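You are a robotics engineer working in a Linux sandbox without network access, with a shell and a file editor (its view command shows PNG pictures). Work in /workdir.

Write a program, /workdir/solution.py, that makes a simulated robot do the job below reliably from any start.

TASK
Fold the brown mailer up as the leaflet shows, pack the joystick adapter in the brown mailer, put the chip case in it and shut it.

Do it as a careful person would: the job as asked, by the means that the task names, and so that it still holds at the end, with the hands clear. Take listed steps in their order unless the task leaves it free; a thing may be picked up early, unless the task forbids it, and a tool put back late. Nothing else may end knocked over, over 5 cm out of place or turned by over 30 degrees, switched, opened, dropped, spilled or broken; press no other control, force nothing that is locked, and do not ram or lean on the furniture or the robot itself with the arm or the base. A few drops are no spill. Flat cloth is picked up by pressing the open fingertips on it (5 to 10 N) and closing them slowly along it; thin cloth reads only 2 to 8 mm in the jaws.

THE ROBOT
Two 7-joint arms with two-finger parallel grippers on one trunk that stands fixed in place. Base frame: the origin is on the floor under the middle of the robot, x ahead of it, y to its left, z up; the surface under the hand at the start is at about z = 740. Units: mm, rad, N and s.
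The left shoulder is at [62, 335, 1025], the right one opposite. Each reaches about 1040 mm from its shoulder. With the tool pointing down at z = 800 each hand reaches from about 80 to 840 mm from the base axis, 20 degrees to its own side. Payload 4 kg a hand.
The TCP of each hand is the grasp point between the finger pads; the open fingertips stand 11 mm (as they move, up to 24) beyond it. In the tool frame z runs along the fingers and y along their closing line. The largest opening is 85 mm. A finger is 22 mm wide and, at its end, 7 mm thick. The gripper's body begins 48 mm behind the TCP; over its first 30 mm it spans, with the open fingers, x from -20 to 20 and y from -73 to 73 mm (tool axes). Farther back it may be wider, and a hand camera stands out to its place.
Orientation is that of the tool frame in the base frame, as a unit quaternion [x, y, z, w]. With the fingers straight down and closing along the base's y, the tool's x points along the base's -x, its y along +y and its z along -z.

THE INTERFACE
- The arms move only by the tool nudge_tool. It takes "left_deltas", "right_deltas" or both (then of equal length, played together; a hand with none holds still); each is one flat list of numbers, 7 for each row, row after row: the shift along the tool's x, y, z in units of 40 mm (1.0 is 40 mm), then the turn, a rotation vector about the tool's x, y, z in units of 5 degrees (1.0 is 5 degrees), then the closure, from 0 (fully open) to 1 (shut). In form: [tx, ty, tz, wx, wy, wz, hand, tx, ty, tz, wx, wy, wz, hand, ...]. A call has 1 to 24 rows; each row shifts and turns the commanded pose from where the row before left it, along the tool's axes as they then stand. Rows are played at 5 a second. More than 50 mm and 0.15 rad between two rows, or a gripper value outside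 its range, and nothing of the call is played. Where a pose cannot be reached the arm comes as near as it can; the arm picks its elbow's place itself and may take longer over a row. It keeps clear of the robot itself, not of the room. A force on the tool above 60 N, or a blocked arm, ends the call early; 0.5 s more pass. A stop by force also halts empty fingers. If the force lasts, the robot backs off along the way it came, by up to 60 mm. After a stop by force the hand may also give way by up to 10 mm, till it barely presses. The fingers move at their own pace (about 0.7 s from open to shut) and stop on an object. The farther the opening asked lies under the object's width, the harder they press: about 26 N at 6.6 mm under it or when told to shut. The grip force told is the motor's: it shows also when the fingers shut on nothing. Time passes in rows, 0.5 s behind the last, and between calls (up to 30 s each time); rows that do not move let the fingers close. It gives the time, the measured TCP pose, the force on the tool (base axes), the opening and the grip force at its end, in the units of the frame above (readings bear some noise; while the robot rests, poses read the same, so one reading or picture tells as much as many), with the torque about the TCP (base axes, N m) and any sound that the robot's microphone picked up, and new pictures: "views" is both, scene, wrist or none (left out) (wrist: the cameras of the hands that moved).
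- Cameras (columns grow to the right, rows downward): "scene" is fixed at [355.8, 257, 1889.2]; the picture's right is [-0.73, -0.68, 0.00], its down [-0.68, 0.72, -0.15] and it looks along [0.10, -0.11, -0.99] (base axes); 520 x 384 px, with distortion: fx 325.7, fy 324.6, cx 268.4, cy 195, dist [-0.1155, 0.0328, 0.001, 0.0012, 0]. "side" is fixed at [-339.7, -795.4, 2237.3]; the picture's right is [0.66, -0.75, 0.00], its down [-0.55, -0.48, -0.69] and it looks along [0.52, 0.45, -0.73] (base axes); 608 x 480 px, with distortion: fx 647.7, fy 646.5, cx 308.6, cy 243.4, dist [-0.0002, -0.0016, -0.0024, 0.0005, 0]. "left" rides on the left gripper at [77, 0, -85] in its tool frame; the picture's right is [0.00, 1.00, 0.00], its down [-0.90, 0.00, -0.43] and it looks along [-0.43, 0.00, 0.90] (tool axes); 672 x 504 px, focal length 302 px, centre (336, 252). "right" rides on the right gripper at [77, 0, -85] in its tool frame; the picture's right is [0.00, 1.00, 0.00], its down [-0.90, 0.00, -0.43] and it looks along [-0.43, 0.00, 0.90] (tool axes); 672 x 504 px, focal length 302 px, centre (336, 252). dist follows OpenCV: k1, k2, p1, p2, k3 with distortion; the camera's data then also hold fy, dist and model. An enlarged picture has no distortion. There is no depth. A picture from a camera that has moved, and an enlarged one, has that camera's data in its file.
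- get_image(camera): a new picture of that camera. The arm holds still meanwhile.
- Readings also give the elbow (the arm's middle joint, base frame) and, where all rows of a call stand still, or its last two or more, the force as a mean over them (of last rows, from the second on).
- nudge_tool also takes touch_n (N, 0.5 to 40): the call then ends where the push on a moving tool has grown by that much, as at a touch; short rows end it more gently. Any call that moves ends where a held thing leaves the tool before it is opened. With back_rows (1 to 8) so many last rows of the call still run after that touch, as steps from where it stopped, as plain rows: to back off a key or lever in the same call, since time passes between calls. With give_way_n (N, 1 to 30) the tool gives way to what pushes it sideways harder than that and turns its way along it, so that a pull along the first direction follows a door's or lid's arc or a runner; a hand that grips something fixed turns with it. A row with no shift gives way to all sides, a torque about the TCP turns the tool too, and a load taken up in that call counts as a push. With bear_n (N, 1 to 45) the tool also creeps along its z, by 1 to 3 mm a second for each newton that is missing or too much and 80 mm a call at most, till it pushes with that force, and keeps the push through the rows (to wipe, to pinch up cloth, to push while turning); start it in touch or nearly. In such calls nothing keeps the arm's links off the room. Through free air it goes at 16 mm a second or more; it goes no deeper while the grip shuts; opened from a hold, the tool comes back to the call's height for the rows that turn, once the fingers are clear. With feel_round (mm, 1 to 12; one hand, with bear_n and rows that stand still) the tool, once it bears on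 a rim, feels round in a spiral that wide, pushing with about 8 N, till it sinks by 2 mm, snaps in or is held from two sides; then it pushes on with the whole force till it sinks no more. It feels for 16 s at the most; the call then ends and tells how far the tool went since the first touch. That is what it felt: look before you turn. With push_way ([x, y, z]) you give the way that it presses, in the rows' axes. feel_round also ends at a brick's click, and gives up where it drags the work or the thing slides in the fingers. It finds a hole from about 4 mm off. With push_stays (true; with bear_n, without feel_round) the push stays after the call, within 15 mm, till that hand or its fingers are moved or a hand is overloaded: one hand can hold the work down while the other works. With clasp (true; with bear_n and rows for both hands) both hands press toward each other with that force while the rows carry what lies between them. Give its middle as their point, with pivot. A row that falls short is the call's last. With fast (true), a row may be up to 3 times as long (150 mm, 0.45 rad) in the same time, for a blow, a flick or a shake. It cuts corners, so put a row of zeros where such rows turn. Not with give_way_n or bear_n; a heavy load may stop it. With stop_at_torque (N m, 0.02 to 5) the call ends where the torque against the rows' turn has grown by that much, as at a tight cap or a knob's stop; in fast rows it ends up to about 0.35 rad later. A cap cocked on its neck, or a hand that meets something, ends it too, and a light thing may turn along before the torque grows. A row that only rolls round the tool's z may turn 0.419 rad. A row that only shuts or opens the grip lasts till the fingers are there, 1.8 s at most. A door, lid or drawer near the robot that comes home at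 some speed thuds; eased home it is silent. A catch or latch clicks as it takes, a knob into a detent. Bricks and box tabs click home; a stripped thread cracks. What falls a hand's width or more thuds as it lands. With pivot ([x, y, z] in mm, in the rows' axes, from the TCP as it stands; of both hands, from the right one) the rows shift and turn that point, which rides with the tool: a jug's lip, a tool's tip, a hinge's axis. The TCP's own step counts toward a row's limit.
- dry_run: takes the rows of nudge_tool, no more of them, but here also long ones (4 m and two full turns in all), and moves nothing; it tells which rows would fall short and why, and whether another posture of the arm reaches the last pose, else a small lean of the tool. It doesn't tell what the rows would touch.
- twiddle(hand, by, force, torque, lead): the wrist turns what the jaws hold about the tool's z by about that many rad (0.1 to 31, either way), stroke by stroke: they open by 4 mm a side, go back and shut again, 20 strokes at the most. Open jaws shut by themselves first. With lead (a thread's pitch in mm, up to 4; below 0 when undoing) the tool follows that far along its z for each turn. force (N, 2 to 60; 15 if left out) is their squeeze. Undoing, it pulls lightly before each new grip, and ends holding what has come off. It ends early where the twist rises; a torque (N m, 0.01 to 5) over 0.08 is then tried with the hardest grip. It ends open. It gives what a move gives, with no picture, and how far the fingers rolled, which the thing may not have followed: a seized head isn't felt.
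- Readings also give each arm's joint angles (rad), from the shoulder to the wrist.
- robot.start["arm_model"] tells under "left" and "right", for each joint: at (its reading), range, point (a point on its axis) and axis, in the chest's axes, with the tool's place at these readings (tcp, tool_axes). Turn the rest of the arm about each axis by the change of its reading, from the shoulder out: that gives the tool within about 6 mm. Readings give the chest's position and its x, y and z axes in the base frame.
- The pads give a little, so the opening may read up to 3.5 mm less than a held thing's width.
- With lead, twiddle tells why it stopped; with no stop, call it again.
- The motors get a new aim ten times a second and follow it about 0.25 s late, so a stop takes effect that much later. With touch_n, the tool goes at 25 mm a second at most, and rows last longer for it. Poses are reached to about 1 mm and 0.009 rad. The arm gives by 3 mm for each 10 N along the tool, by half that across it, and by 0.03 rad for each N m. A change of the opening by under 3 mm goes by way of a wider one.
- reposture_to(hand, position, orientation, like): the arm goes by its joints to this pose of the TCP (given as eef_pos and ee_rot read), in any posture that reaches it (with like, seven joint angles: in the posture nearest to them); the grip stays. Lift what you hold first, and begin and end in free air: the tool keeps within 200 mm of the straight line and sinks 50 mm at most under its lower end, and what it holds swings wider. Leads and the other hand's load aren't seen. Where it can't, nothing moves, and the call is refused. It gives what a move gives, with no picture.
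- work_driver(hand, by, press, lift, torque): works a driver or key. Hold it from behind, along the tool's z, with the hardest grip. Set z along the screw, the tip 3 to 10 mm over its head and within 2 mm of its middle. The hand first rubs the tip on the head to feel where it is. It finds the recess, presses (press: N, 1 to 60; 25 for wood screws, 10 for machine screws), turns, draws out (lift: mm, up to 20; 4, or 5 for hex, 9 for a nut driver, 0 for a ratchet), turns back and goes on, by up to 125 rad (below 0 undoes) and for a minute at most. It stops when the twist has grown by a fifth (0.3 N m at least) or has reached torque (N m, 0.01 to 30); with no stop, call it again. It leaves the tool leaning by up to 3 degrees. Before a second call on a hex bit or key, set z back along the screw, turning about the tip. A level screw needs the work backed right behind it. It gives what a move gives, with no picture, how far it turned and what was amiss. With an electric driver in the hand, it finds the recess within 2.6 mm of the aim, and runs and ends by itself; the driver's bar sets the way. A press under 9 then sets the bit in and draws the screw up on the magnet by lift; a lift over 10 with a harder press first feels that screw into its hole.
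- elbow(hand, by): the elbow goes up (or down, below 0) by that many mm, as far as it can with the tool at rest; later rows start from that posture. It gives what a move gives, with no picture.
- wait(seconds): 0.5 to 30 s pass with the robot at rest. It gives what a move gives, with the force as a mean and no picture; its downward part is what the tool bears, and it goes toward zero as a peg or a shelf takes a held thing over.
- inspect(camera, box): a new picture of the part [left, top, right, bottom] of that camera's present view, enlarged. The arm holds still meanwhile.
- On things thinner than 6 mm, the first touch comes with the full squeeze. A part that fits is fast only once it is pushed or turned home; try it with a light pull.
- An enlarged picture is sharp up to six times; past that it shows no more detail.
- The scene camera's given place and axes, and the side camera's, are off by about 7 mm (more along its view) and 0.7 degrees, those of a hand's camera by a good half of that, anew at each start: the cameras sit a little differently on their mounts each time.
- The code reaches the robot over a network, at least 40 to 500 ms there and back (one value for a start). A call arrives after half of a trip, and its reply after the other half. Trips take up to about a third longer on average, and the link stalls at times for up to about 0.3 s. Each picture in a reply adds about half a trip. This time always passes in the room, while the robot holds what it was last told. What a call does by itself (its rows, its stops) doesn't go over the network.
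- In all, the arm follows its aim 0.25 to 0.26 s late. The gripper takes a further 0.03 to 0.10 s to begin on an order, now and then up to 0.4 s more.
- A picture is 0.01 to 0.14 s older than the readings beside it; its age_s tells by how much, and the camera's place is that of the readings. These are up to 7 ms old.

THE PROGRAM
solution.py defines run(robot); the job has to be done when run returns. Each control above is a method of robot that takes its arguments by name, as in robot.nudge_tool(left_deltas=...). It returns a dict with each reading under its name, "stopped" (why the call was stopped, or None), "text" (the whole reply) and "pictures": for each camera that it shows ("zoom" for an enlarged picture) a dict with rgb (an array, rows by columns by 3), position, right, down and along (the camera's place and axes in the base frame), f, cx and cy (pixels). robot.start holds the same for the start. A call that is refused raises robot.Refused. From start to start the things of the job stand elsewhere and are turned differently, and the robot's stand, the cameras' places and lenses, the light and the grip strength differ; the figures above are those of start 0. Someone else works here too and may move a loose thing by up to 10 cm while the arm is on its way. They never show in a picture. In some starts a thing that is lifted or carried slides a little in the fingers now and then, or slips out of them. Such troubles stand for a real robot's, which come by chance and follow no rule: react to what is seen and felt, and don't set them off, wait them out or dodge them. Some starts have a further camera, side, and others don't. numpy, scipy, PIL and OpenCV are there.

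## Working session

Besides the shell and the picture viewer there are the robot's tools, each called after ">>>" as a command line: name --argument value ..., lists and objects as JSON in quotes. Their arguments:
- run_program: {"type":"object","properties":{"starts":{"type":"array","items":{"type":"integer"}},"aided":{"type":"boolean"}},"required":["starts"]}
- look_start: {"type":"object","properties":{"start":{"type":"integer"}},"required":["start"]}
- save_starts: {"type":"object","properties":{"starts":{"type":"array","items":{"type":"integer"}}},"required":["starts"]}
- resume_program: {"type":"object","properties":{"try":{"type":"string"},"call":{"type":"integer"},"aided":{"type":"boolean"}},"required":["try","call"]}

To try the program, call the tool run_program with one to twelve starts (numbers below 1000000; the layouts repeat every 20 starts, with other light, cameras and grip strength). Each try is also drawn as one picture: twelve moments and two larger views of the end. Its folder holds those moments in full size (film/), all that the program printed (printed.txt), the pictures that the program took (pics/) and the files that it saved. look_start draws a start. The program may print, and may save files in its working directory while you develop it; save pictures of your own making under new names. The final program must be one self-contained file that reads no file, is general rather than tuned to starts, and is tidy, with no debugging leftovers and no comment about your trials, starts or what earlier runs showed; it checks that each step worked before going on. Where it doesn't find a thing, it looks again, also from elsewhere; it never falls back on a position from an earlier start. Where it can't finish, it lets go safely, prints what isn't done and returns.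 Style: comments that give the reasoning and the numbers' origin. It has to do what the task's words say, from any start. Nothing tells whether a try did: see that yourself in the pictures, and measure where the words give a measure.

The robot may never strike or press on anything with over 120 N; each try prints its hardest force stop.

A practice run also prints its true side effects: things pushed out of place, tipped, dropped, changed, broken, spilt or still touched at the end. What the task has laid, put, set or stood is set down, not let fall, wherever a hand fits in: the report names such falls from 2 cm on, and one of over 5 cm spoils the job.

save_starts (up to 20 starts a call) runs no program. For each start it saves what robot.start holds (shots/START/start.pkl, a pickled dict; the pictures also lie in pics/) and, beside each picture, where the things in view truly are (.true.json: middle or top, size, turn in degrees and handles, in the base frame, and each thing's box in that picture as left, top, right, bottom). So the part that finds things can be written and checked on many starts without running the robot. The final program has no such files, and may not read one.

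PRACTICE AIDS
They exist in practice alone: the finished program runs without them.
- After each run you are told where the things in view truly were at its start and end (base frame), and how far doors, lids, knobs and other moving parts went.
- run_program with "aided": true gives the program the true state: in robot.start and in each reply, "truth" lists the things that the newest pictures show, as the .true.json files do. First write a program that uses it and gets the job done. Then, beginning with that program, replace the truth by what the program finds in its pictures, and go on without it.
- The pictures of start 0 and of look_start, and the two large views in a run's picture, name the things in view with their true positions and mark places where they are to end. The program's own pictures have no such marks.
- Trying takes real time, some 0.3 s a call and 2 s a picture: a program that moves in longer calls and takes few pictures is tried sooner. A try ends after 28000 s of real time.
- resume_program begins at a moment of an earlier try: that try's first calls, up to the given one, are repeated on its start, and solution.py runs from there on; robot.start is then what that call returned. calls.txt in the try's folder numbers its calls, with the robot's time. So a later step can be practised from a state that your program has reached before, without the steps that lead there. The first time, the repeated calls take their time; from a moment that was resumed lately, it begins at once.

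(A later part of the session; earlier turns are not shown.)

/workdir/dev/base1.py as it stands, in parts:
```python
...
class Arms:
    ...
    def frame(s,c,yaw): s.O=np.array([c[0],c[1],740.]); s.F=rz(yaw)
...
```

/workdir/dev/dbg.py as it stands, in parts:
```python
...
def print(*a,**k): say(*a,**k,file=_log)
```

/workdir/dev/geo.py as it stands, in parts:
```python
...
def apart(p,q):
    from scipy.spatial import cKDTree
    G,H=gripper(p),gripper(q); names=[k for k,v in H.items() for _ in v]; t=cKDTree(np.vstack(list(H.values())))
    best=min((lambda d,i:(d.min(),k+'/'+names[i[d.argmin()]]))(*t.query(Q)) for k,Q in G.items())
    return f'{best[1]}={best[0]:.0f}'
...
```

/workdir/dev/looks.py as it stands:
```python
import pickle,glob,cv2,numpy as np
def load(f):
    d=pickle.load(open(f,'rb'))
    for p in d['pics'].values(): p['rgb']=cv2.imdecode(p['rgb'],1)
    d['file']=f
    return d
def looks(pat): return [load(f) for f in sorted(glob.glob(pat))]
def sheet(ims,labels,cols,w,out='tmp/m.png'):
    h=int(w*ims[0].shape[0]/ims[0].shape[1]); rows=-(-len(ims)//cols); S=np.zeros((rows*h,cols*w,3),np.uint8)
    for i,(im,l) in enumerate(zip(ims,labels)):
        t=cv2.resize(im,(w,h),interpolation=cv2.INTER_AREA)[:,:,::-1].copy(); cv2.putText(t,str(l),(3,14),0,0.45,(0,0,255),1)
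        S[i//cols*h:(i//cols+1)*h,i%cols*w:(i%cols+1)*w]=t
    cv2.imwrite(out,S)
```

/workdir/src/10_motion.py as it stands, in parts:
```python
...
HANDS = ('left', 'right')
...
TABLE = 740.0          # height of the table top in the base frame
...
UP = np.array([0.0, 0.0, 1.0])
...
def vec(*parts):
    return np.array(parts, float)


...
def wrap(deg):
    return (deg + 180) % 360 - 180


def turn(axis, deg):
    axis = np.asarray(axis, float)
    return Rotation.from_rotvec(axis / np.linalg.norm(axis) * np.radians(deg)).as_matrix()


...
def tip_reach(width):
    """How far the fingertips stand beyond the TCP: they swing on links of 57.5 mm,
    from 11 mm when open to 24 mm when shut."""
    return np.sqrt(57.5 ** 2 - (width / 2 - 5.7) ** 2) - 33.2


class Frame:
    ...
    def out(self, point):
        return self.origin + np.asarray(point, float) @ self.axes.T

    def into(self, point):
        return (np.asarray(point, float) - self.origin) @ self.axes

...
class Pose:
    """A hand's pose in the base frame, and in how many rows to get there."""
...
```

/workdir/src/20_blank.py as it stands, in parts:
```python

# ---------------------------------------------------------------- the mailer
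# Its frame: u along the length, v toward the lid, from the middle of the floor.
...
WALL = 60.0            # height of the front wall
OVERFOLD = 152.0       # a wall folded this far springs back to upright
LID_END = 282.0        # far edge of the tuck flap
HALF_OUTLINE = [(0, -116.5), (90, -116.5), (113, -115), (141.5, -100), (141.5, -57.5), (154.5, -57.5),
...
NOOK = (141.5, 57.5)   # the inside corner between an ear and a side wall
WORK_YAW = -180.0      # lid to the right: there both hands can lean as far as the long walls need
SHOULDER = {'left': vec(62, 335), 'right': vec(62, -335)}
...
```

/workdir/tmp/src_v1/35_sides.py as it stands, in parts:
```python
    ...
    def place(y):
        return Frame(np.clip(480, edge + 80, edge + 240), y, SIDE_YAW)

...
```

```bash
cd /workdir && cp -r src tmp/src_v2 && cat > src/12_model.py <<'E'


# ---------------------------------------------------------------- the mailer
# Its frame: u along the length, v toward the lid, from the middle of the floor.
# Sizes are those of the die-cut blank; hinges lie in the middle of the 3 mm card.
CARD = 3.0
WALL_V = 56.5          # front and back hinges
WALL = 60.0            # height of the front wall
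EAR_U = 90.0           # hinges of the ears
WING_U = 82.0          # hinges of the lid's wings
LID_V = 117.5          # hinge of the lid
LID = 109.5            # from there to the hinge of the tuck flap
LID_END = 282.0        # far edge of the tuck flap


def cut_panels():
    """Each panel's parent, its hinge as the nearest point to the middle, and its corners.
    Names with a side (+-1 for +-u) and an end (+1 back, -1 front) are tuples."""
    def whole(half, mirror):
        return np.vstack([half, np.multiply(half[::-1], mirror)])

    panels = {
        'floor': (None, None, whole([(93.3, -WALL_V), (93.3, WALL_V)], (-1, 1))),
        'front': ('floor', (0, -WALL_V), whole([(EAR_U, -WALL_V), (EAR_U, -WALL_V - WALL)], (-1, 1))),
        'back': ('floor', (0, WALL_V), whole([(EAR_U, WALL_V), (EAR_U, LID_V)], (-1, 1))),
        'lid': ('back', (0, LID_V), whole([(WING_U, LID_V), (WING_U, LID_V + LID)], (-1, 1))),
        'tuck': ('lid', (0, LID_V + LID), whole([(77, LID_V + LID), (77, 265), (72, 277), (60, LID_END)], (-1, 1)))}
    for side in (1, -1):
        for end, wall in ((1, 'back'), (-1, 'front')):
            panels['ear', side, end] = (wall, (side * EAR_U, 0), np.multiply(
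                [(EAR_U, 60), (141.5, 60), (141.5, 100), (113, 115), (EAR_U, 115)], (side, end)))
        for name, parent, corners in (
                ('outer', 'floor', whole([(93.3, 57.5), (154.5, 57.5)], (1, -1))),
                ('top', ('outer', side), whole([(154.5, 54), (161, 54)], (1, -1))),
                ('inner', ('top', side), whole([(161, 54), (219, 51)], (1, -1))),
                ('wing', 'lid', [(WING_U, 120), (107, 135), (124, 151), (133.5, 167), (133.5, 203), (WING_U, 220)])):
            panels[name, side] = (parent, (side * corners[0][0], 0), np.multiply(corners, (side, 1)))
    return panels


PANELS = cut_panels()
OUTLINE = np.vstack([corners for _, _, corners in PANELS.values()])


def rim(corners, step=6):
    """Points round a panel on both faces of the card, and the edge's direction at each."""
    points, ways = [], []
    for start, stop in zip(corners, np.roll(corners, -1, 0)):
        length = np.linalg.norm(stop - start)
        for share in np.linspace(0, 1, int(length / step) + 2):
            points.append([(*(start + (stop - start) * share), face) for face in (0, CARD)])
            ways.append((*((stop - start) / length), 0))
    return np.array(points), np.array(ways)


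RIMS = {name: rim(corners) for name, (_, _, corners) in PANELS.items()}


class Mailer(Frame):
    """Where the mailer lies, and by how many degrees each panel is folded up from flat."""

    def __init__(self, x, y, yaw, folds=()):
        super().__init__(x, y, yaw)
        self.folds = {**dict.fromkeys(list(PANELS)[1:], 0.0), **dict(folds)}

    def folded(self, folds):
        return Mailer(self.x, self.y, self.yaw, {**self.folds, **folds})

    def at(self, place):
        return Mailer(place.x, place.y, place.yaw, self.folds)

    def placings(self):
        """For each panel, the turn and the shift that take it from the flat blank to the base frame."""
        placings = {'floor': (self.axes, self.origin)}
        for name, angle in self.folds.items():
            parent, hinge, _ = PANELS[name]
            axes, shift = placings[parent]
            fold, hinge = turn((hinge[1], -hinge[0], 0), angle), vec(*hinge, CARD / 2)
            placings[name] = axes @ fold, shift + axes @ (hinge - fold @ hinge)
        return placings

    def rims(self):
        return [(RIMS[name][0] @ axes.T + shift, RIMS[name][1] @ axes.T)
                for name, (axes, shift) in self.placings().items()]
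E
cat > src/15_vision.py <<'E'


# ---------------------------------------------------------------- seeing
def gripper_lumps(pose):
    """The corners of a few convex lumps that enclose a hand, in the base frame."""
    half, tip = pose.width / 2, tip_reach(pose.width)

    def block(x, y, z):
        return [(a, b, c) for a in x for b in y for c in z]

    lumps = [block((-23, 23), (-41, 41), (-100, -46)), block((-56, 100), (-50, 50), (-330, -79))]
    for side in (1, -1):
        knuckle = block((-15, 15), (side * (half - 2), side * (half + 35)), (tip - 58, tip - 36))
        lumps.append(knuckle + block((-13, 13), (side * (half - 2), side * (half + 16)), (tip + 2,)))
        lumps.append(knuckle + block((-21, 21), (side * 6, side * 73), (-94, -58)))
    return [pose.tcp + np.array(lump) @ pose.axes.T for lump in lumps]


class Picture:
    """A camera's picture with its colours told apart. `red` and `yellow` are the logs of
    R/G and G/B, less those of the grey table, so that light and colour cast drop out."""

    def __init__(self, camera, data, grippers):
        self.camera = camera
        self.given = np.array(data['position'], float), np.array([data[k] for k in ('right', 'down', 'along')], float)
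        self.position, self.axes = self.given
        self.focus, self.centre = vec(data['f'], data.get('fy', data['f'])), vec(data['cx'], data['cy']) - 0.5
        self.lens = data.get('dist', np.zeros(5))
        rgb = cv2.GaussianBlur(np.asarray(data['rgb'], np.float32), (0, 0), 0.8) + 4
        self.size = rgb.shape[:2]
        self.shown = np.ones(self.size, bool)
        for hand, pose in grippers.items():
            lumps = gripper_lumps(pose)
            if hand == camera:
                del lumps[1]           # the camera itself sits in this one
            self.shown &= ~self.cover(lumps)
        ratios = -np.diff(np.log(rgb), axis=2)
        greyish = self.shown & (rgb.max(2) < 254) & (rgb.min(2) > 50) & (abs(ratios - (0.02, 0.06)).max(2) < 0.13)
        white = np.median(ratios[greyish], 0) if greyish.any() else vec(0.02, 0.06)
        self.red, self.yellow = np.moveaxis(ratios - white, 2, 0).astype(np.float32)
        self.light = rgb.mean(2) / (np.median(rgb.mean(2)[greyish]) if greyish.any() else 150)
        # Card reads (0.17, 0.25), and deeper in shade; the adapter (0.07, 0.19); the floor is yellower still.
        self.warmth = self.red + self.yellow
        self.card = self.shown & (abs(self.warmth - 0.48) < 0.23) & (abs(self.red - 0.75 * self.yellow + 0.01) < 0.05)
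        self.plain = self.shown & (self.warmth < 0.22)
        self.table = self.shown & (np.hypot(self.red, self.yellow) < 0.11) & (self.light > 0.45)

    def mounted(self, mount):
        """Corrects the given place by a shift (mm) and a turn (degrees) in the camera's own axes."""
        position, axes = self.given
        self.position = position + mount[:3] @ axes
        self.axes = Rotation.from_rotvec(np.radians(mount[3:])).as_matrix() @ axes
        return self

    def project(self, points):
        """Pixels (column, row); not a number for what is behind the camera or far out of view."""
        x, y, depth = np.moveaxis((points - self.position) @ self.axes.T, -1, 0)
        depth = np.where(depth > 0.15 * np.hypot(x, y), depth, np.nan)
        x, y = x / depth, y / depth
        k1, k2, p1, p2, _ = self.lens
        r2 = x * x + y * y
        radial = 1 + k1 * r2 + k2 * r2 * r2
        return self.centre + self.focus * np.stack([x * radial + 2 * p1 * x * y + p2 * (r2 + 2 * x * x),
                                                    y * radial + 2 * p2 * x * y + p1 * (r2 + 2 * y * y)], -1)

    def cover(self, lumps):
        """The pixels that these convex lumps fill."""
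        mask = np.zeros(self.size, np.uint8)
        for lump in lumps:
            pixels = self.project(lump.reshape(-1, 3))
            pixels = np.clip(pixels[np.isfinite(pixels[:, 0])], -9000, 9000)
            if len(pixels) > 2:
                cv2.fillConvexPoly(mask, cv2.convexHull(np.round(pixels * 4).astype(np.int32)), 1, shift=2)
        return mask > 0

    @staticmethod
    def sample(layer, pixels):
        """A layer's values at a table of pixels; 0 outside the picture."""
        pixels = np.nan_to_num(pixels, nan=-9).astype(np.float32)
        return cv2.remap(layer.astype(np.float32), pixels, None, cv2.INTER_LINEAR)

    def from_above(self, layer, height=0.0):
        """A layer as a map of the table (rows GRID_X, columns GRID_Y), true for things at `height`."""
        return self.sample(layer, self.project(GRID + (TABLE + height) * UP))

    def outline(self, box, reach):
        """Pairs the points on the outline that `box` would show with the nearest step from
        card to background, up to `reach` pixels across that outline. Returns which points
        found one, the outward directions, the steps' pixels, and how many looked for one."""
        rims = box.rims()
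        points, ways = (np.concatenate(part) for part in zip(*rims))
        model = self.cover([lump for lump, _ in rims])
        faces = self.project(points)
        along = self.project(points[:, 0] + ways) - faces[:, 0]
        normal = along[:, ::-1] * (1, -1) / np.linalg.norm(along, axis=1, keepdims=True)
        index, outward, pixel = [], [], []
        for way in (normal, -normal):
            face = (((faces[:, 1] - faces[:, 0]) * way).sum(1) > 0).astype(int)
            spot = faces[np.arange(len(face)), face]
            probe = spot[:, None] + way[:, None] * vec(-4, 2, 5)[:, None]
            inside, shown = self.sample(model, probe) > 0.5, self.sample(self.shown, probe) > 0.9
            keep = np.flatnonzero(inside[:, 0] & ~inside[:, 1:].any(1) & shown.all(1))
            index.append(2 * keep + face[keep])
            outward.append(way[keep])
            pixel.append(spot[keep])
        index, outward, pixel = map(np.concatenate, (index, outward, pixel))
        if not len(index):
            return index, outward, pixel, 0
        steps = np.arange(-reach - 4, reach + 5)
        probe = pixel[:, None] + outward[:, None] * steps[:, None]
        card, plain = self.sample(self.card, probe) > 0.5, self.sample(self.plain, probe) > 0.5
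        warmth = self.sample(self.warmth, probe)
        falls = (card[:, :-8] & card[:, 1:-7] & plain[:, 7:-1] & plain[:, 8:])
        middle = (warmth[:, 1:-7] + warmth[:, 7:-1]) / 2
        before, after = warmth[:, 4:-4] - middle, warmth[:, 5:-3] - middle
        falls &= (before >= 0) & (after < 0)
        offsets = np.where(falls, steps[4:-4] + before / np.maximum(before - after, 1e-6), np.inf)
        offset = offsets[np.arange(len(index)), abs(offsets).argmin(1)]
        found = np.isfinite(offset)
        return index[found], outward[found], pixel[found] + outward[found] * offset[found, None], len(index)

    def mismatch(self, box):
        """How many pixels near the mailer contradict this shape of it."""
        model = self.cover([lump for lump, _ in box.rims()])
        return np.count_nonzero(model & self.plain) + np.count_nonzero(self.card & ~model)


GRID_STEP = 2.5
GRID_X, GRID_Y = np.arange(100, 1000, GRID_STEP), np.arange(-750, 750, GRID_STEP)
GRID = np.stack(np.meshgrid(GRID_X, GRID_Y, [0.0], indexing='ij'), -1)[:, :, 0]
MOUNT_ERROR = {'left': 4, 'right': 4, 'scene': 8, 'side': 8}       # mm, and a tenth of that in degrees


def fit_mailer(pictures, box, hinges=(), mounts=None, reaches=(24, 24, 12, 6, 3, 3)):
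    """Fits the mailer's place, the folds named in `hinges`, and with `mounts` the cameras'
    mounts too, to its outline in the pictures. Returns the mailer and the share of the
    outline that lies where it should."""
    cameras = sorted({picture.camera for picture in pictures}) if mounts is not None else []
    start = np.r_[box.x, box.y, box.yaw, [box.folds[name] for name in hinges], np.zeros(6 * len(cameras))]
    spread = np.r_[30, 30, 10, [10] * len(hinges), np.outer([MOUNT_ERROR[c] for c in cameras], [1] * 3 + [0.1] * 3).ravel()]

    def shape(state):
        for camera, mount in zip(cameras, state[3 + len(hinges):].reshape(-1, 6)):
            mounts[camera] = mount
            for picture in pictures:
                if picture.camera == camera:
                    picture.mounted(mount)
        return Mailer(*state[:3], {**box.folds, **dict(zip(hinges, state[3:]))})

    def misses(state, pairs):
        points = np.concatenate([lump for lump, _ in shape(state).rims()]).reshape(-1, 3)
        return np.concatenate([((picture.project(points[index]) - pixel) * outward).sum(1)
                               for picture, (index, outward, pixel, _) in zip(pictures, pairs)])

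    state = start.copy()
    for reach in reaches:
        now = shape(state)
        pairs = [picture.outline(now, reach) for picture in pictures]
        miss = misses(state, pairs)
        slopes = np.column_stack([(misses(state + 0.01 * step, pairs) - miss) * 100 for step in np.diag(spread)])
        change = np.zeros(len(state))
        for scale in np.geomspace(reach, max(reach / 6, 0.7), 5):
            # Neighbouring points err alike, so each counts as if it were good to 2 pixels only.
            weight = 0.25 / (1 + ((miss + slopes @ change) / scale) ** 2) ** 2
            change = -np.linalg.solve(slopes.T @ (slopes * weight[:, None]) + np.eye(len(state)),
                                      slopes.T @ (weight * miss) + (state - start) / spread)
        state += change * spread
    good = np.count_nonzero(abs(misses(state, pairs)) < 2)
    return shape(state), good / max(sum(pair[3] for pair in pairs), 40)
E
python3 - <<'E'
import re
s=open('/workdir/src/20_blank.py').read()
a=s.index('# ---------------------------------------------------------------- the mailer'); b=s.index('NOOK = ')
s=s[:a]+'# ---------------------------------------------------------------- the flat blank\n'+s[b:]
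s=s.replace("WORK_YAW =","OVERFOLD = 152.0       # a wall folded this far springs back to upright\nWORK_YAW =",1)
open('/workdir/src/20_blank.py','w').write(s)
E
cat > dev/vis.py <<'E'
import sys,json,time; sys.path.insert(0,'/workdir/dev')
from looks import *
for _f in sorted(glob.glob('/workdir/src/*.py')): exec(compile(open(_f).read(),_f,'exec'))
np.set_printoptions(precision=1,suppress=True,linewidth=200)
def true_name(k):
    if isinstance(k,str): return 'brown mailer '+{'back':'back wall','front':'front wall','lid':'lid','tuck':'tuck flap'}[k]
    return 'brown mailer '+('right ' if k[1]>0 else 'left ')+({'outer':'outer wall','top':'wall top','inner':'inner wall','wing':'lid wing'}.get(k[0]) or ('back ear' if k[2]>0 else 'front ear'))
def hand_pose(tcp,rot,w):
    A=Rotation.from_quat(rot).as_matrix(); w=min(max(w,0),85); return Pose(np.array(tcp)+A[:,2]*tip_reach(w),A,w)
def pics(d):
    G=d.get('grippers') or {h:(p['tcp'],p['rot'],p['width']) for h,p in d['pics'].items()}
    G={h:hand_pose(*g) for h,g in G.items()}; o=[]
    for h,p in d['pics'].items(): q=Picture(h,p,G); q.rgb=p['rgb']; o.append(q)
    return o
def truth(d,base=None):
    t=d['truth']['brown mailer']; F=dict(d.get('folds',{}))
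    for k in list(PANELS)[1:]:
        if true_name(k) in d['truth']: F[k]=d['truth'][true_name(k)]['now']
    return Mailer(*t['centre'][:2],t['yaw'],F)
def show(p,box,reach=6):
    im=p.rgb.copy(); im[~p.shown]=im[~p.shown]//2+np.array([0,0,60],np.uint8)
    pts=np.concatenate([l for l,_ in box.rims()]).reshape(-1,3)
    m=p.cover([l for l,_ in box.rims()]).astype(np.uint8); c,_=cv2.findContours(m,cv2.RETR_LIST,cv2.CHAIN_APPROX_NONE); cv2.drawContours(im,c,-1,(255,0,0),1)
    i,o,q,n=p.outline(box,reach)
    for x in q: cv2.circle(im,(int(round(x[0])),int(round(x[1]))),1,(0,255,0),-1)
    return im
def shot(n):
    s=pickle.load(open(f'/workdir/shots/{n}/start.pkl','rb'))
    T={t['name']:t for f in glob.glob(f'/workdir/shots/{n}/pics/*.true.json') for t in json.load(open(f))['things']}
    return dict(pics=s['pictures'],truth=T,grippers={h:(s[h+'_eef_pos'],s[h+'_ee_rot'],s[h+'_width']) for h in HANDS})
E
cat > tmp/t1.py <<'E'
exec(open('/workdir/dev/vis.py').read())
ims=[]
for n in (9,5,0,11,13):
    L=[d for d in looks(f'runs/046_start{n}/look_*.pkl') if d['tag']=='box']
    flat=[d for d in L if not d['folds']]; cal=flat[-2:]; P=pics(cal[0])+pics(cal[1]); T=truth(cal[0]); M={}
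    t0=time.time(); b,g=fit_mailer(P,T,mounts=M); print(n,'cal',vec(b.x-T.x,b.y-T.y,b.yaw-T.yaw),round(g,2),{k:np.round(v,2).tolist() for k,v in M.items()},round(time.time()-t0,2))
    if n==9: ims+=[show(p,b) for p in P]
    for d in L:
        T=truth(d); Q=[p.mounted(M[p.camera]) for p in pics(d)]; b,g=fit_mailer(Q,T)
        print('   ',d['file'][-10:-8],T.into(b.origin)[:2],f'{wrap(b.yaw-T.yaw):.1f} g{g:.2f}',end=';')
    print()
sheet(ims,range(4),2,800)
E
python3 tmp/t1.py
```

```text
9 cal [0.4 0.8 0.3] 0.82 {'left': [-6.33, -1.73, 0.11, 0.27, -0.03, 0.03], 'right': [2.57, -0.76, 11.09, 0.39, 0.38, -0.24]} 0.61
    03 [-1.3  1. ] 0.0 g0.56;    04 [-1.3 -0.2] 0.2 g0.70;    05 [-0.4 -0.7] 0.3 g0.86;    06 [-0.5 -0.8] 0.3 g0.77;    07 [-0.2 -0.9] 0.5 g0.79;    08 [ 0.5 -0.5] 0.4 g0.62;    09 [2.  0.4] 0.5 g0.66;    10 [1.4 1. ] 0.2 g0.66;    11 [0.8 1.6] -0.2 g0.70;    12 [-0.9  1.4] 0.1 g0.67;    13 [1.9 2.1] 0.6 g0.62;    14 [0.8 0.3] 0.3 g0.49;    15 [-0.1  0.4] 0.0 g0.49;    21 [0.5 1.1] 0.1 g0.70;    25 [1.1 1.5] -0.1 g0.86;    26 [-0.4  0.4] 0.2 g0.51;    27 [-0.6  1. ] 0.1 g0.56;    28 [1.4 2.1] 0.3 g0.57;    29 [0.5 1.2] -0.2 g0.94;    30 [0.3 0.8] -0.4 g0.78;    31 [1.2 0.9] -0.3 g0.97;
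5 cal [ 0.5  1.2 -0.1] 0.82 {'left': [-4.56, -1.18, 3.63, 0.22, -0.54, 0.21], 'right': [-2.99, -0.84, 8.89, 0.26, 0.07, 0.15]} 0.63
    03 [1.7 0.4] 0.3 g0.55;    04 [0.  0.4] 0.1 g0.68;    05 [-0.3 -1.2] -0.1 g0.84;    06 [-0.6 -1.2] -0.1 g0.78;    07 [-0.6 -1.8] 0.1 g0.77;    08 [ 0.2 -1.4] 0.1 g0.61;    09 [2.1 0.3] 0.2 g0.66;    10 [2.  0.1] 0.1 g0.63;    11 [1.1 1.2] 0.3 g0.68;    12 [0.4 1.5] 0.1 g0.68;    13 [2.2 0.7] -0.2 g0.64;    14 [2.4 0.1] 0.2 g0.46;    15 [0.1 0.1] 0.0 g0.47;    19 [1.3 0.2] -0.1 g0.62;    23 [1.4 0.6] -0.1 g0.90;    24 [0.1 0.1] 0.5 g0.50;    25 [ 0.1 -0.2] 0.5 g0.52;    26 [4.2 1.7] -0.4 g0.61;    27 [2.2 1. ] -0.2 g0.94;    28 [0.6 0.2] 0.2 g0.53;
0 cal [ 0.5  0.7 -0.2] 0.85 {'left': [0.31, 1.28, 3.94, 0.21, -0.05, -0.35], 'right': [-1.55, -4.15, -7.73, 0.03, 0.33, -0.06]} 0.65
    03 [ 0.3 -0.5] -0.3 g0.73;    04 [-0.6 -1. ] 0.1 g0.81;    05 [ 0.3 -0.2] -0.0 g0.73;    06 [ 0.5 -0.4] -0.0 g0.79;    07 [-0.5 -0.7] -0.2 g0.85;    08 [-0.5 -0.6] -0.2 g0.87;    09 [-0.1 -0.8] -0.2 g0.76;    10 [ 0.7 -0.4] -0.5 g0.54;    11 [1.8 1.8] -0.1 g0.55;    12 [1.3 1.5] -0.5 g0.56;    13 [-0.2  1.8] -0.3 g0.65;    14 [-1.1  1.9] -0.2 g0.67;    15 [0.3 1.5] -0.2 g0.67;    16 [0.8 0.3] 0.0 g0.45;    17 [0.1 0.5] 0.4 g0.41;    21 [0.9 1.2] -0.1 g0.54;
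11 cal [-0.2 -0.4 -0.5] 0.84 {'left': [2.02, -0.88, 9.29, 0.28, -0.07, -0.0], 'right': [0.04, -0.93, -9.37, 0.04, 0.01, -0.22]} 0.57
    03 [ 0.5 -0.5] -0.7 g0.83;    04 [-0.2  0.2] -0.0 g0.76;    05 [-0.9  0.3] -0.1 g0.76;    06 [0.8 0.4] -0.4 g0.75;    07 [0.2 0.4] -0.5 g0.82;    08 [0.  0.5] -0.4 g0.89;    09 [ 0.  -0.4] -0.3 g0.72;    10 [0.  0.1] 0.0 g0.51;
13 cal [ 0.2  0.4 -0.6] 0.87 {'left': [-3.25, 0.0, 8.43, 0.29, 0.02, 0.37], 'right': [-2.31, -0.55, 8.38, -0.16, 0.13, -0.41]} 0.61
    03 [-0.7  0.5] -0.4 g0.74;    04 [ 0.3 -0.2] -0.4 g0.79;    05 [-0.3  0.1] -0.4 g0.83;    06 [-1.  -0.2] -0.8 g0.78;    07 [-0.3  0. ] -1.1 g0.72;    08 [ 0.4 -0.3] -0.5 g0.81;    09 [-0.3 -0.4] -0.6 g0.86;    10 [-0.2 -0.3] -0.5 g0.90;    11 [-0.2 -0.6] -0.5 g0.82;    12 [0.4 0.3] -0.1 g0.60;    13 [1.7 1. ] -0.3 g0.69;    14 [1.3 0.6] -0.3 g0.68;    15 [-0.1  1.4] -0.1 g0.61;
```

View /workdir/tmp/m.png

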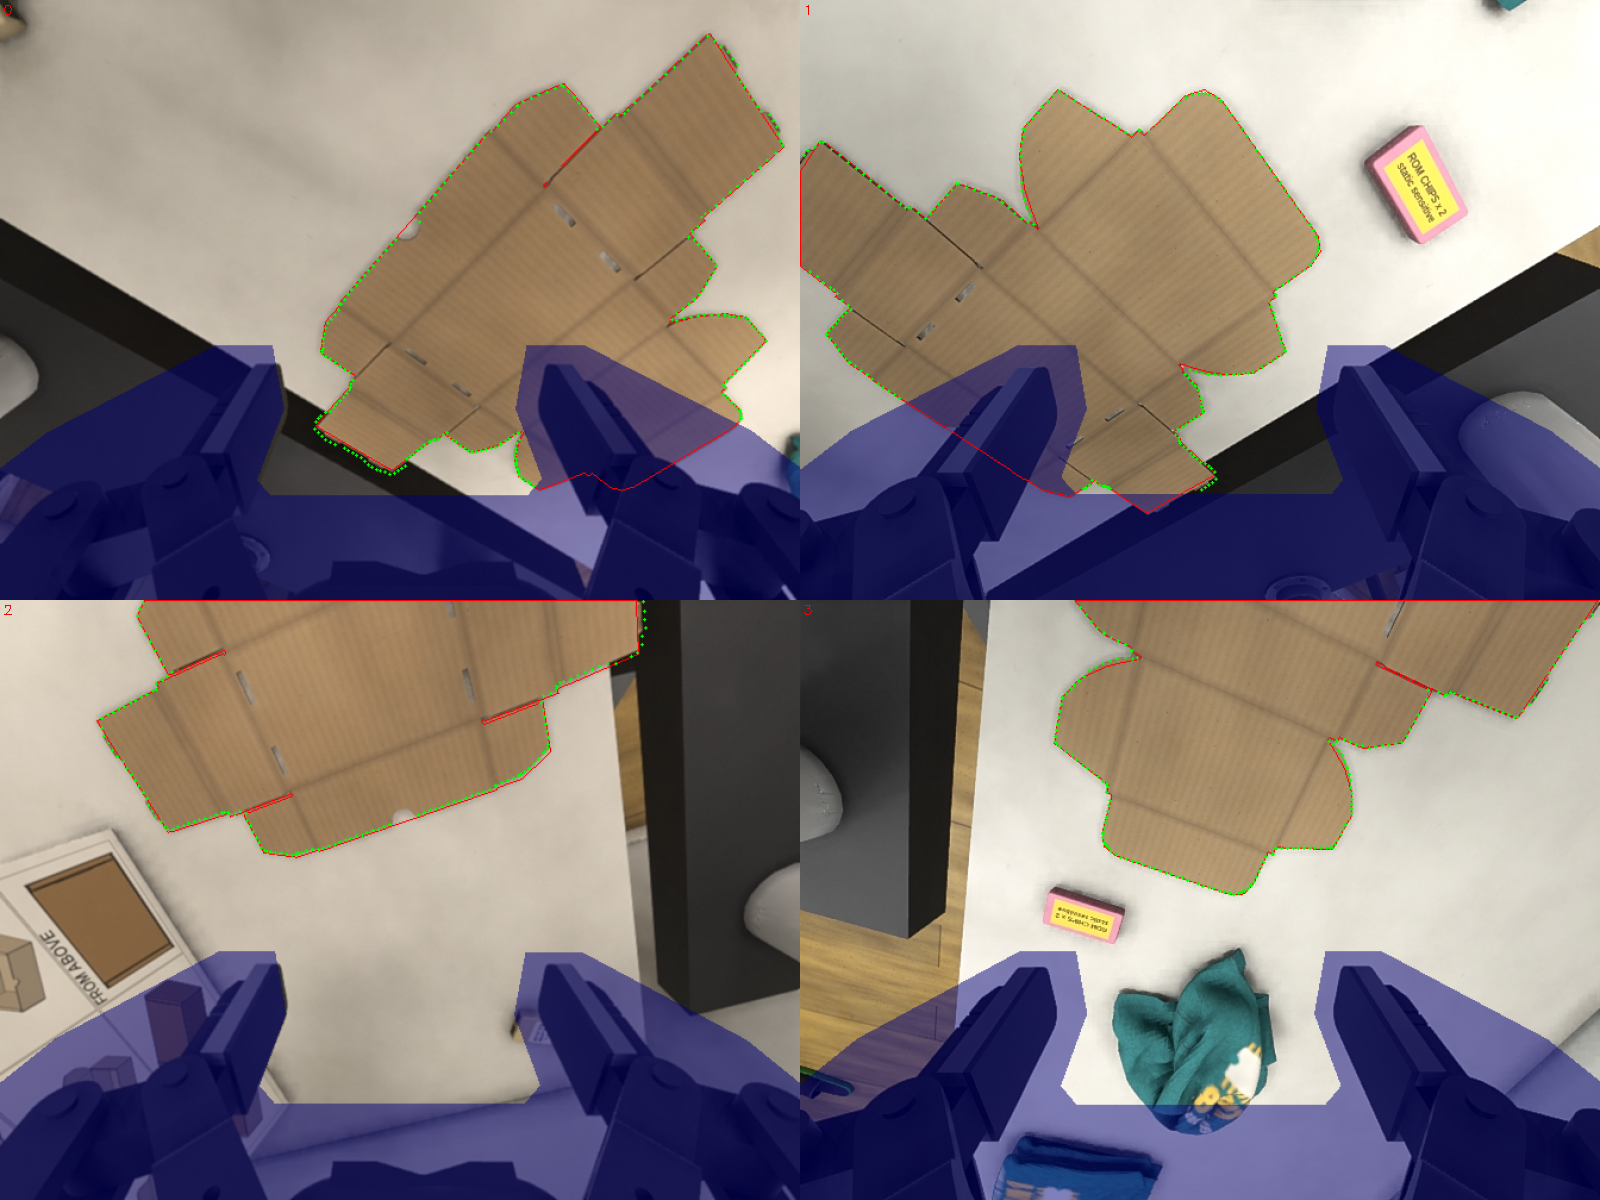

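```bash
cd /workdir && python3 - <<'E'
s=open('src/15_vision.py').read()
s=s.replace("""        self.warmth = self.red + self.yellow
        self.card = self.shown & (abs(self.warmth - 0.48) < 0.23) & (abs(self.red - 0.75 * self.yellow + 0.01) < 0.05)
        self.plain = self.shown & (self.warmth < 0.22)
""","""        warmth = self.red + self.yellow
        self.card = self.shown & (abs(warmth - 0.48) < 0.23) & (abs(self.red - 0.75 * self.yellow + 0.01) < 0.05)
        self.plain = self.shown & (warmth < 0.22)
        self.brown = rgb[..., 0] - rgb[..., 2] * np.exp(white.sum())      # grows evenly with a pixel's share of card
""")
s=s.replace("warmth = self.sample(self.warmth, probe)","brown = self.sample(self.brown, probe)")
s=s.replace("middle = (warmth[:, 1:-7] + warmth[:, 7:-1]) / 2","middle = (brown[:, 2:-6] + brown[:, 7:-1]) / 2")
s=s.replace("before, after = warmth[:, 4:-4] - middle, warmth[:, 5:-3] - middle","before, after = brown[:, 4:-4] - middle, brown[:, 5:-3] - middle")
s=s.replace("falls = (card[:, :-8] & card[:, 1:-7] & plain[:, 7:-1] & plain[:, 8:])","falls = card[:, :-8] & card[:, 1:-7] & plain[:, 8:]")
s=s.replace("block((-23, 23), (-41, 41), (-100, -46))","block((-20, 20), (-41, 41), (-100, -50))")
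s=s.replace("""MOUNT_ERROR = {'left': 4, 'right': 4, 'scene': 8, 'side': 8}       # mm, and a tenth of that in degrees""",
"""HAND_MOUNT = vec(4, 4, 10, 0.4, 0.4, 0.4)      # how far a hand camera may sit off its given place; a fixed one twice that""")
s=s.replace("np.outer([MOUNT_ERROR[c] for c in cameras], [1] * 3 + [0.1] * 3).ravel()]","np.outer([1 if c in HANDS else 2 for c in cameras], HAND_MOUNT).ravel()]")
open('src/15_vision.py','w').write(s)
E
cat > tmp/t2.py <<'E'
exec(open('/workdir/dev/vis.py').read())
acc=np.zeros((2,1260,900),np.float32); U,V=np.meshgrid(np.arange(900)/3-60,np.arange(1260)/3-130)
for n in (9,5,0,11,13):
    L=[d for d in looks(f'runs/046_start{n}/look_*.pkl') if d['tag']=='box']
    flat=[d for d in L if not d['folds']]; cal=flat[-2:]; P=pics(cal[0])+pics(cal[1]); T=truth(cal[0]); M={}
    b,g=fit_mailer(P,T,mounts=M); print(n,'cal',vec(b.x-T.x,b.y-T.y,b.yaw-T.yaw),round(g,2),{k:np.round(v,2).tolist() for k,v in M.items()})
    for d in flat:
        Q=[p.mounted(M[p.camera]) for p in pics(d)]; b,g=fit_mailer(Q,truth(d))
        for p in Q:
            for s in(1,-1):
                X=b.out(np.stack([s*U,V,U*0+2.5],-1)); px=p.project(X); w=p.sample(p.shown&(p.light>0.4),px)*(250/np.linalg.norm(X-p.position,axis=2))**6
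                acc[0]+=w*p.sample(p.brown/np.median(p.brown[p.card]),px); acc[1]+=w
A=acc[0]/np.maximum(acc[1],1e-6); np.save('tmp/A.npy',A)
im=cv2.cvtColor(np.clip(A*200,0,255).astype('u1'),cv2.COLOR_GRAY2BGR)
for _,_,c in PANELS.values(): cv2.polylines(im,[np.round((c+(60,130))*3*4).astype(np.int32)],True,(0,0,255),1,shift=2)
cv2.imwrite('tmp/m.png',im[::-1])
def cross(line,t):
    i=np.flatnonzero((line[:-1]-.5)*(line[1:]-.5)<0); return [round(float(t[k]+(0.5-line[k])/(line[k+1]-line[k])/3),1) for k in i]
for v in(-113,-108,-100,-80,-65,-45,-30,0,30,45,65,80,100,108,113,125,130,140,150,160,170,180,190,200,210,215,230,250,265,272,278): print('v',v,cross(A[int((v+130)*3)],U[0])[-2:],end='; ')
print()
for u in(0,30,60,70,85,95,105,115,125,135,148,157,170,200,215): print('u',u,cross(A[:,int((u+60)*3)],V[:,0]))
E
python3 tmp/t2.py
```

```text
9 cal [-0.4  0.4  0.5] 0.9 {'left': [-5.87, -1.9, 1.51, 0.33, -0.03, 0.01], 'right': [3.22, -0.23, 12.24, 0.24, 0.44, -0.07]}
5 cal [-0.1  0.7  0. ] 0.87 {'left': [-3.53, -1.39, 4.47, 0.27, -0.45, 0.18], 'right': [-2.32, -0.65, 10.0, 0.14, 0.14, 0.28]}
0 cal [ 0.4  0.6 -0.1] 0.89 {'left': [0.45, 1.16, 4.68, 0.2, -0.05, -0.38], 'right': [-1.7, -4.5, -7.27, 0.05, 0.31, -0.05]}
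11 cal [-0.3 -0.6 -0.5] 0.87 {'left': [2.25, -1.11, 9.91, 0.27, -0.05, -0.04], 'right': [-0.03, -0.87, -8.6, -0.03, 0.0, -0.17]}
13 cal [ 0.   0.3 -0.5] 0.92 {'left': [-3.38, 0.04, 9.35, 0.25, -0.03, 0.37], 'right': [-2.17, 0.04, 9.34, -0.33, 0.15, -0.36]}
v -113 [9.8, 117.1]; v -108 [5.8, 126.5]; v -100 [140.6]; v -80 [141.9]; v -65 [141.9]; v -45 [219.4]; v -30 [89.5, 221.9]; v 0 [219.7]; v 30 [89.5, 222.0]; v 45 [220.1]; v 65 [142.2]; v 80 [142.2]; v 100 [141.2]; v 108 [127.5]; v 113 [118.4]; v 125 [98.0]; v 130 [105.2]; v 140 [115.5]; v 150 [123.0]; v 160 [129.4]; v 170 [133.4]; v 180 [133.3]; v 190 [133.3]; v 200 [133.4]; v 210 [112.6, 224.2]; v 215 [98.6]; v 230 [77.2]; v 250 [221.3, 225.8]; v 265 [194.8, 230.5]; v 272 [195.0, 234.5]; v 278 [67.2, 194.7]; 
u 0 [-106.3, 282.0]
u 30 [-116.9, 282.0]
u 60 [-116.9, 281.1]
u 70 [-117.0, 275.9]
u 85 [-116.9, -40.2, -19.3, 19.7, 38.5, 118.9, 120.4, 219.7]
u 95 [-114.6, -59.2, -57.0, 57.1, 59.1, 115.2, 123.6, 216.3]
u 105 [-114.0, 114.6, 129.8, 212.7]
u 115 [-113.4, 113.9, 139.5, 209.2]
u 125 [-108.8, 109.3, 152.7, 205.5]
u 135 [-103.2, 103.8]
u 148 [-57.9, 58.2]
u 157 [-53.5, 53.8]
u 170 [-53.3, 53.6]
u 200 [-51.9, 52.4, 260.8]
u 215 [-51.2, 51.6, 215.9, 222.9, 243.2, 248.9, 251.9]
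```

View /workdir/tmp/m.png

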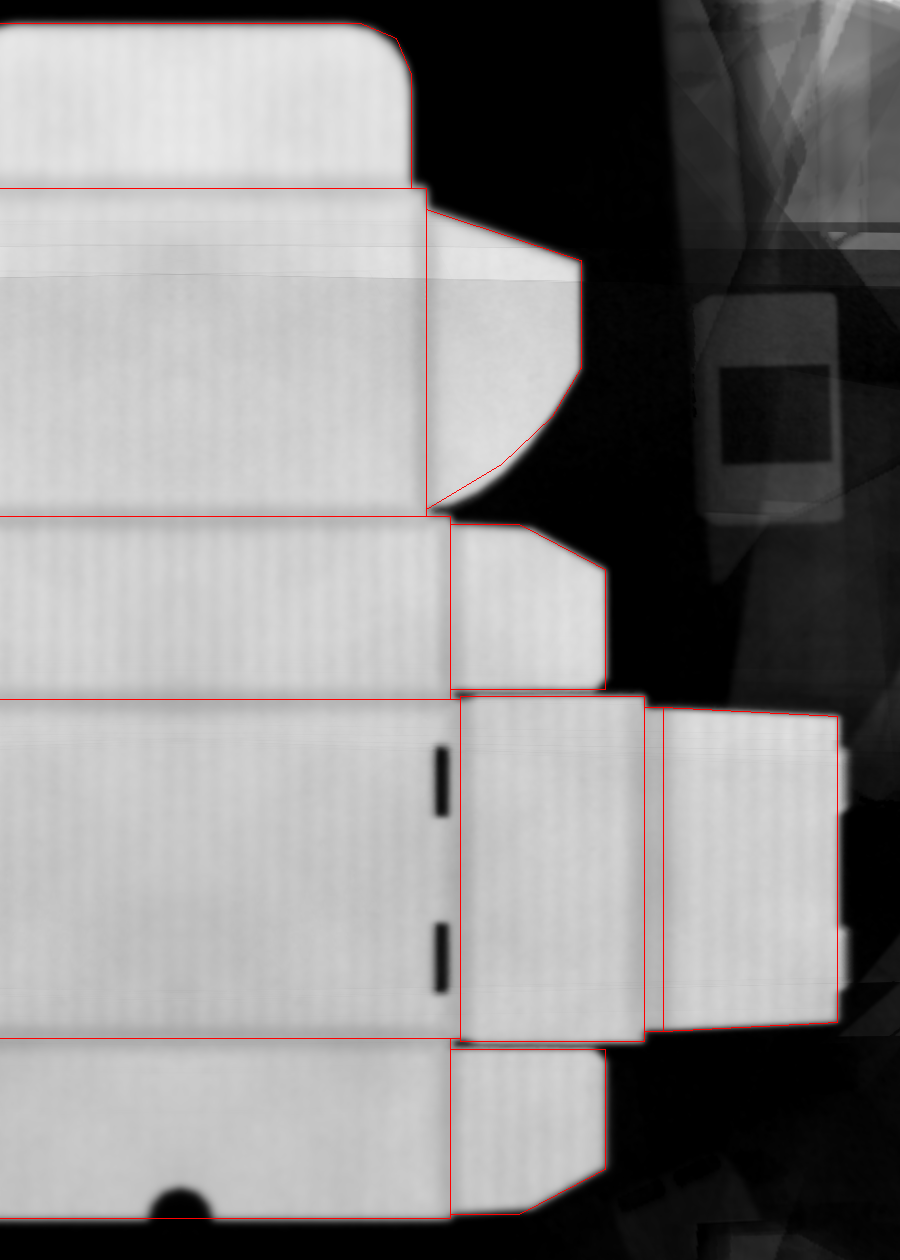

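```bash
cd /workdir && python3 - <<'E'
s=open('src/12_model.py').read()
s=s.replace("[(WING_U, 120), (107, 135), (124, 151), (133.5, 167), (133.5, 203), (WING_U, 220)]","[(WING_U, 118.5), (95, 123.5), (105, 130), (115, 139.5), (125, 152.5), (133.5, 167),\n                                 (133.5, 203), (WING_U, 220.5)]")
s=s.replace("[(EAR_U, 60), (141.5, 60), (141.5, 100), (113, 115), (EAR_U, 115)]","[(EAR_U, 59.5), (141.8, 59.5), (141.8, 100), (115, 114), (EAR_U, 114.5)]")
s=s.replace("(72, 277)","(71, 276)").replace("(219, 51)","(219.7, 51)").replace("[(161, 54), (219.7","[(161, 53.7), (219.7")
open('src/12_model.py','w').write(s)
E
cat > tmp/t3.py <<'E'
exec(open('/workdir/dev/vis.py').read())
ims=[];lab=[]
for n in (9,5,0,11,13):
    L=[d for d in looks(f'runs/046_start{n}/look_*.pkl') if d['tag']=='box']
    flat=[d for d in L if not d['folds']]; cal=flat[-2:]; P=pics(cal[0])+pics(cal[1]); T=truth(cal[0]); M={}
    b,g=fit_mailer(P,T,mounts=M); print(n,'cal',vec(b.x-T.x,b.y-T.y,b.yaw-T.yaw),round(g,2))
    for d in L:
        if not d['folds']: continue
        T=truth(d); Q=[p.mounted(M[p.camera]) for p in pics(d)]
        H=[k for k in T.folds if k in('front','back','lid','tuck') or k[0] in('ear','wing')]
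        b,g=fit_mailer(Q,T,H)
        print('   ',d['file'][-10:-8],Q[0].camera[0],T.into(b.origin)[:2],f'{wrap(b.yaw-T.yaw):.1f} g{g:.2f}',*[f'{k[0]}{b.folds[k]-T.folds[k]:.0f}' for k in('front','back','lid')],end=';')
        if n==9 and d['file'][-10:-8] in('07','08','09','12','13','15','26','29','31'): ims.append(show(Q[0],b)); lab.append(d['file'][-10:-8])
    print()
sheet(ims,lab,3,640)
E
python3 tmp/t3.py
```

```text
9 cal [-0.6  0.4  0.6] 0.93
    07 l [ 1.  -0.5] 0.6 g0.89 f-1 b2 l-5;    08 l [2.1 0.1] 0.6 g0.73 f1 b3 l-1;    09 l [0.7 0.6] 0.6 g0.69 f-1 b-1 l-1;    10 l [-0.2  1.2] 0.3 g0.71 f-1 b-1 l-0;    11 r [0.5 2.2] -0.1 g0.73 f1 b-1 l1;    12 r [-0.4  1.7] 0.1 g0.72 f1 b-1 l-0;    13 r [1.1 2.5] 0.7 g0.66 f1 b-3 l5;    14 l [-0.3  0.8] 0.2 g0.55 f1 b-0 l0;    15 l [-0.3  0.7] -0.1 g0.53 f5 b0 l-0;    21 l [0.5 1.1] -0.2 g0.81 f-2 b-2 l-4;    25 r [0.4 1.9] 0.1 g0.97 f-2 b-3 l-4;    26 l [-0.9  0.8] 0.2 g0.61 f6 b-1 l1;    27 l [-0.8  1.2] 0.1 g0.68 f4 b-0 l3;    28 r [0.8 2.3] 0.3 g0.67 f5 b-0 l-1;    29 r [-0.5  1.6] 0.1 g0.99 f-2 b1 l-2;    30 l [0.3 1.2] -0.3 g0.90 f-1 b2 l0;    31 r [0.5 1.6] -0.1 g0.96 f-2 b2 l0;
5 cal [-0.2  0.6  0. ] 0.9
    07 l [ 0.1 -0.9] 0.2 g0.92 f-2 b2 l1;    08 l [ 0.6 -0.9] 0.2 g0.76 f-2 b2 l-2;    09 l [1.4 0.4] 0.3 g0.75 f-3 b-0 l0;    10 l [1.1 0.3] 0.2 g0.75 f-2 b-0 l-0;    11 r [1.5 1.4] 0.4 g0.70 f-1 b-0 l-1;    12 r [0.8 1.4] 0.1 g0.71 f1 b-0 l-0;    13 r [1.9 0.6] -0.1 g0.68 f2 b-1 l0;    14 l [1.2 0.7] 0.1 g0.52 f1 b-0 l2;    15 l [-0.3  0.5] -0.3 g0.52 f4 b-1 l1;    19 l [1.2 0.3] -0.2 g0.79 f-2 b-3 l-0;    23 r [1.4 0.5] -0.2 g0.97 f-2 b-3 l0;    24 l [-0.2  0.5] -0.0 g0.57 f5 b-0 l1;    25 l [-0.  0.] 0.2 g0.61 f6 b-1 l2;    26 r [3.5 1.7] -0.2 g0.64 f5 b-1 l2;    27 r [1.5 1. ] -0.0 g0.98 f-2 b1 l-2;    28 l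 [0.  0.7] 0.4 g0.91 f-1 b3 l-1;
0 cal [ 0.4  0.4 -0.1] 0.91
    09 l [ 0.  -0.2] -0.1 g0.88 f-2 b0 l1;    10 l [0.2 0.2] -0.5 g0.65 f-3 b1 l0;    11 l [0.7 1.5] 0.1 g0.58 f-0 b2 l-2;    12 l [0.3 1.3] -0.4 g0.60 f-0 b1 l-3;    13 r [-0.   1.9] -0.4 g0.70 f0 b-0 l-0;    14 r [-0.3  1.8] -0.3 g0.71 f1 b-0 l-0;    15 r [0.2 1.3] -0.3 g0.71 f1 b0 l0;    16 l [0.3 0.3] 0.0 g0.56 f1 b2 l-1;    17 l [0.4 0.8] -0.3 g0.51 f4 b1 l-1;    21 l [0.7 1.2] -0.2 g0.69 f-1 b-2 l-12;
11 cal [-0.4 -0.7 -0.4] 0.89
    09 l [0.1 0.3] -0.3 g0.80 f-2 b1 l-2;    10 l [-0.2  1.1] -0.0 g0.74 f-0 b1 l-0;
13 cal [ 0.1  0.1 -0.5] 0.94
    11 l [-0.1 -0.2] -0.5 g0.87 f-2 b1 l-2;    12 l [-0.3  0.5] -0.2 g0.71 f-2 b1 l-0;    13 l [0.7 0.7] -0.2 g0.72 f-1 b-1 l1;    14 l [0.  0.3] -0.1 g0.73 f-1 b-1 l1;    15 r [0.4 1.4] -0.2 g0.70 f0 b0 l1;
```

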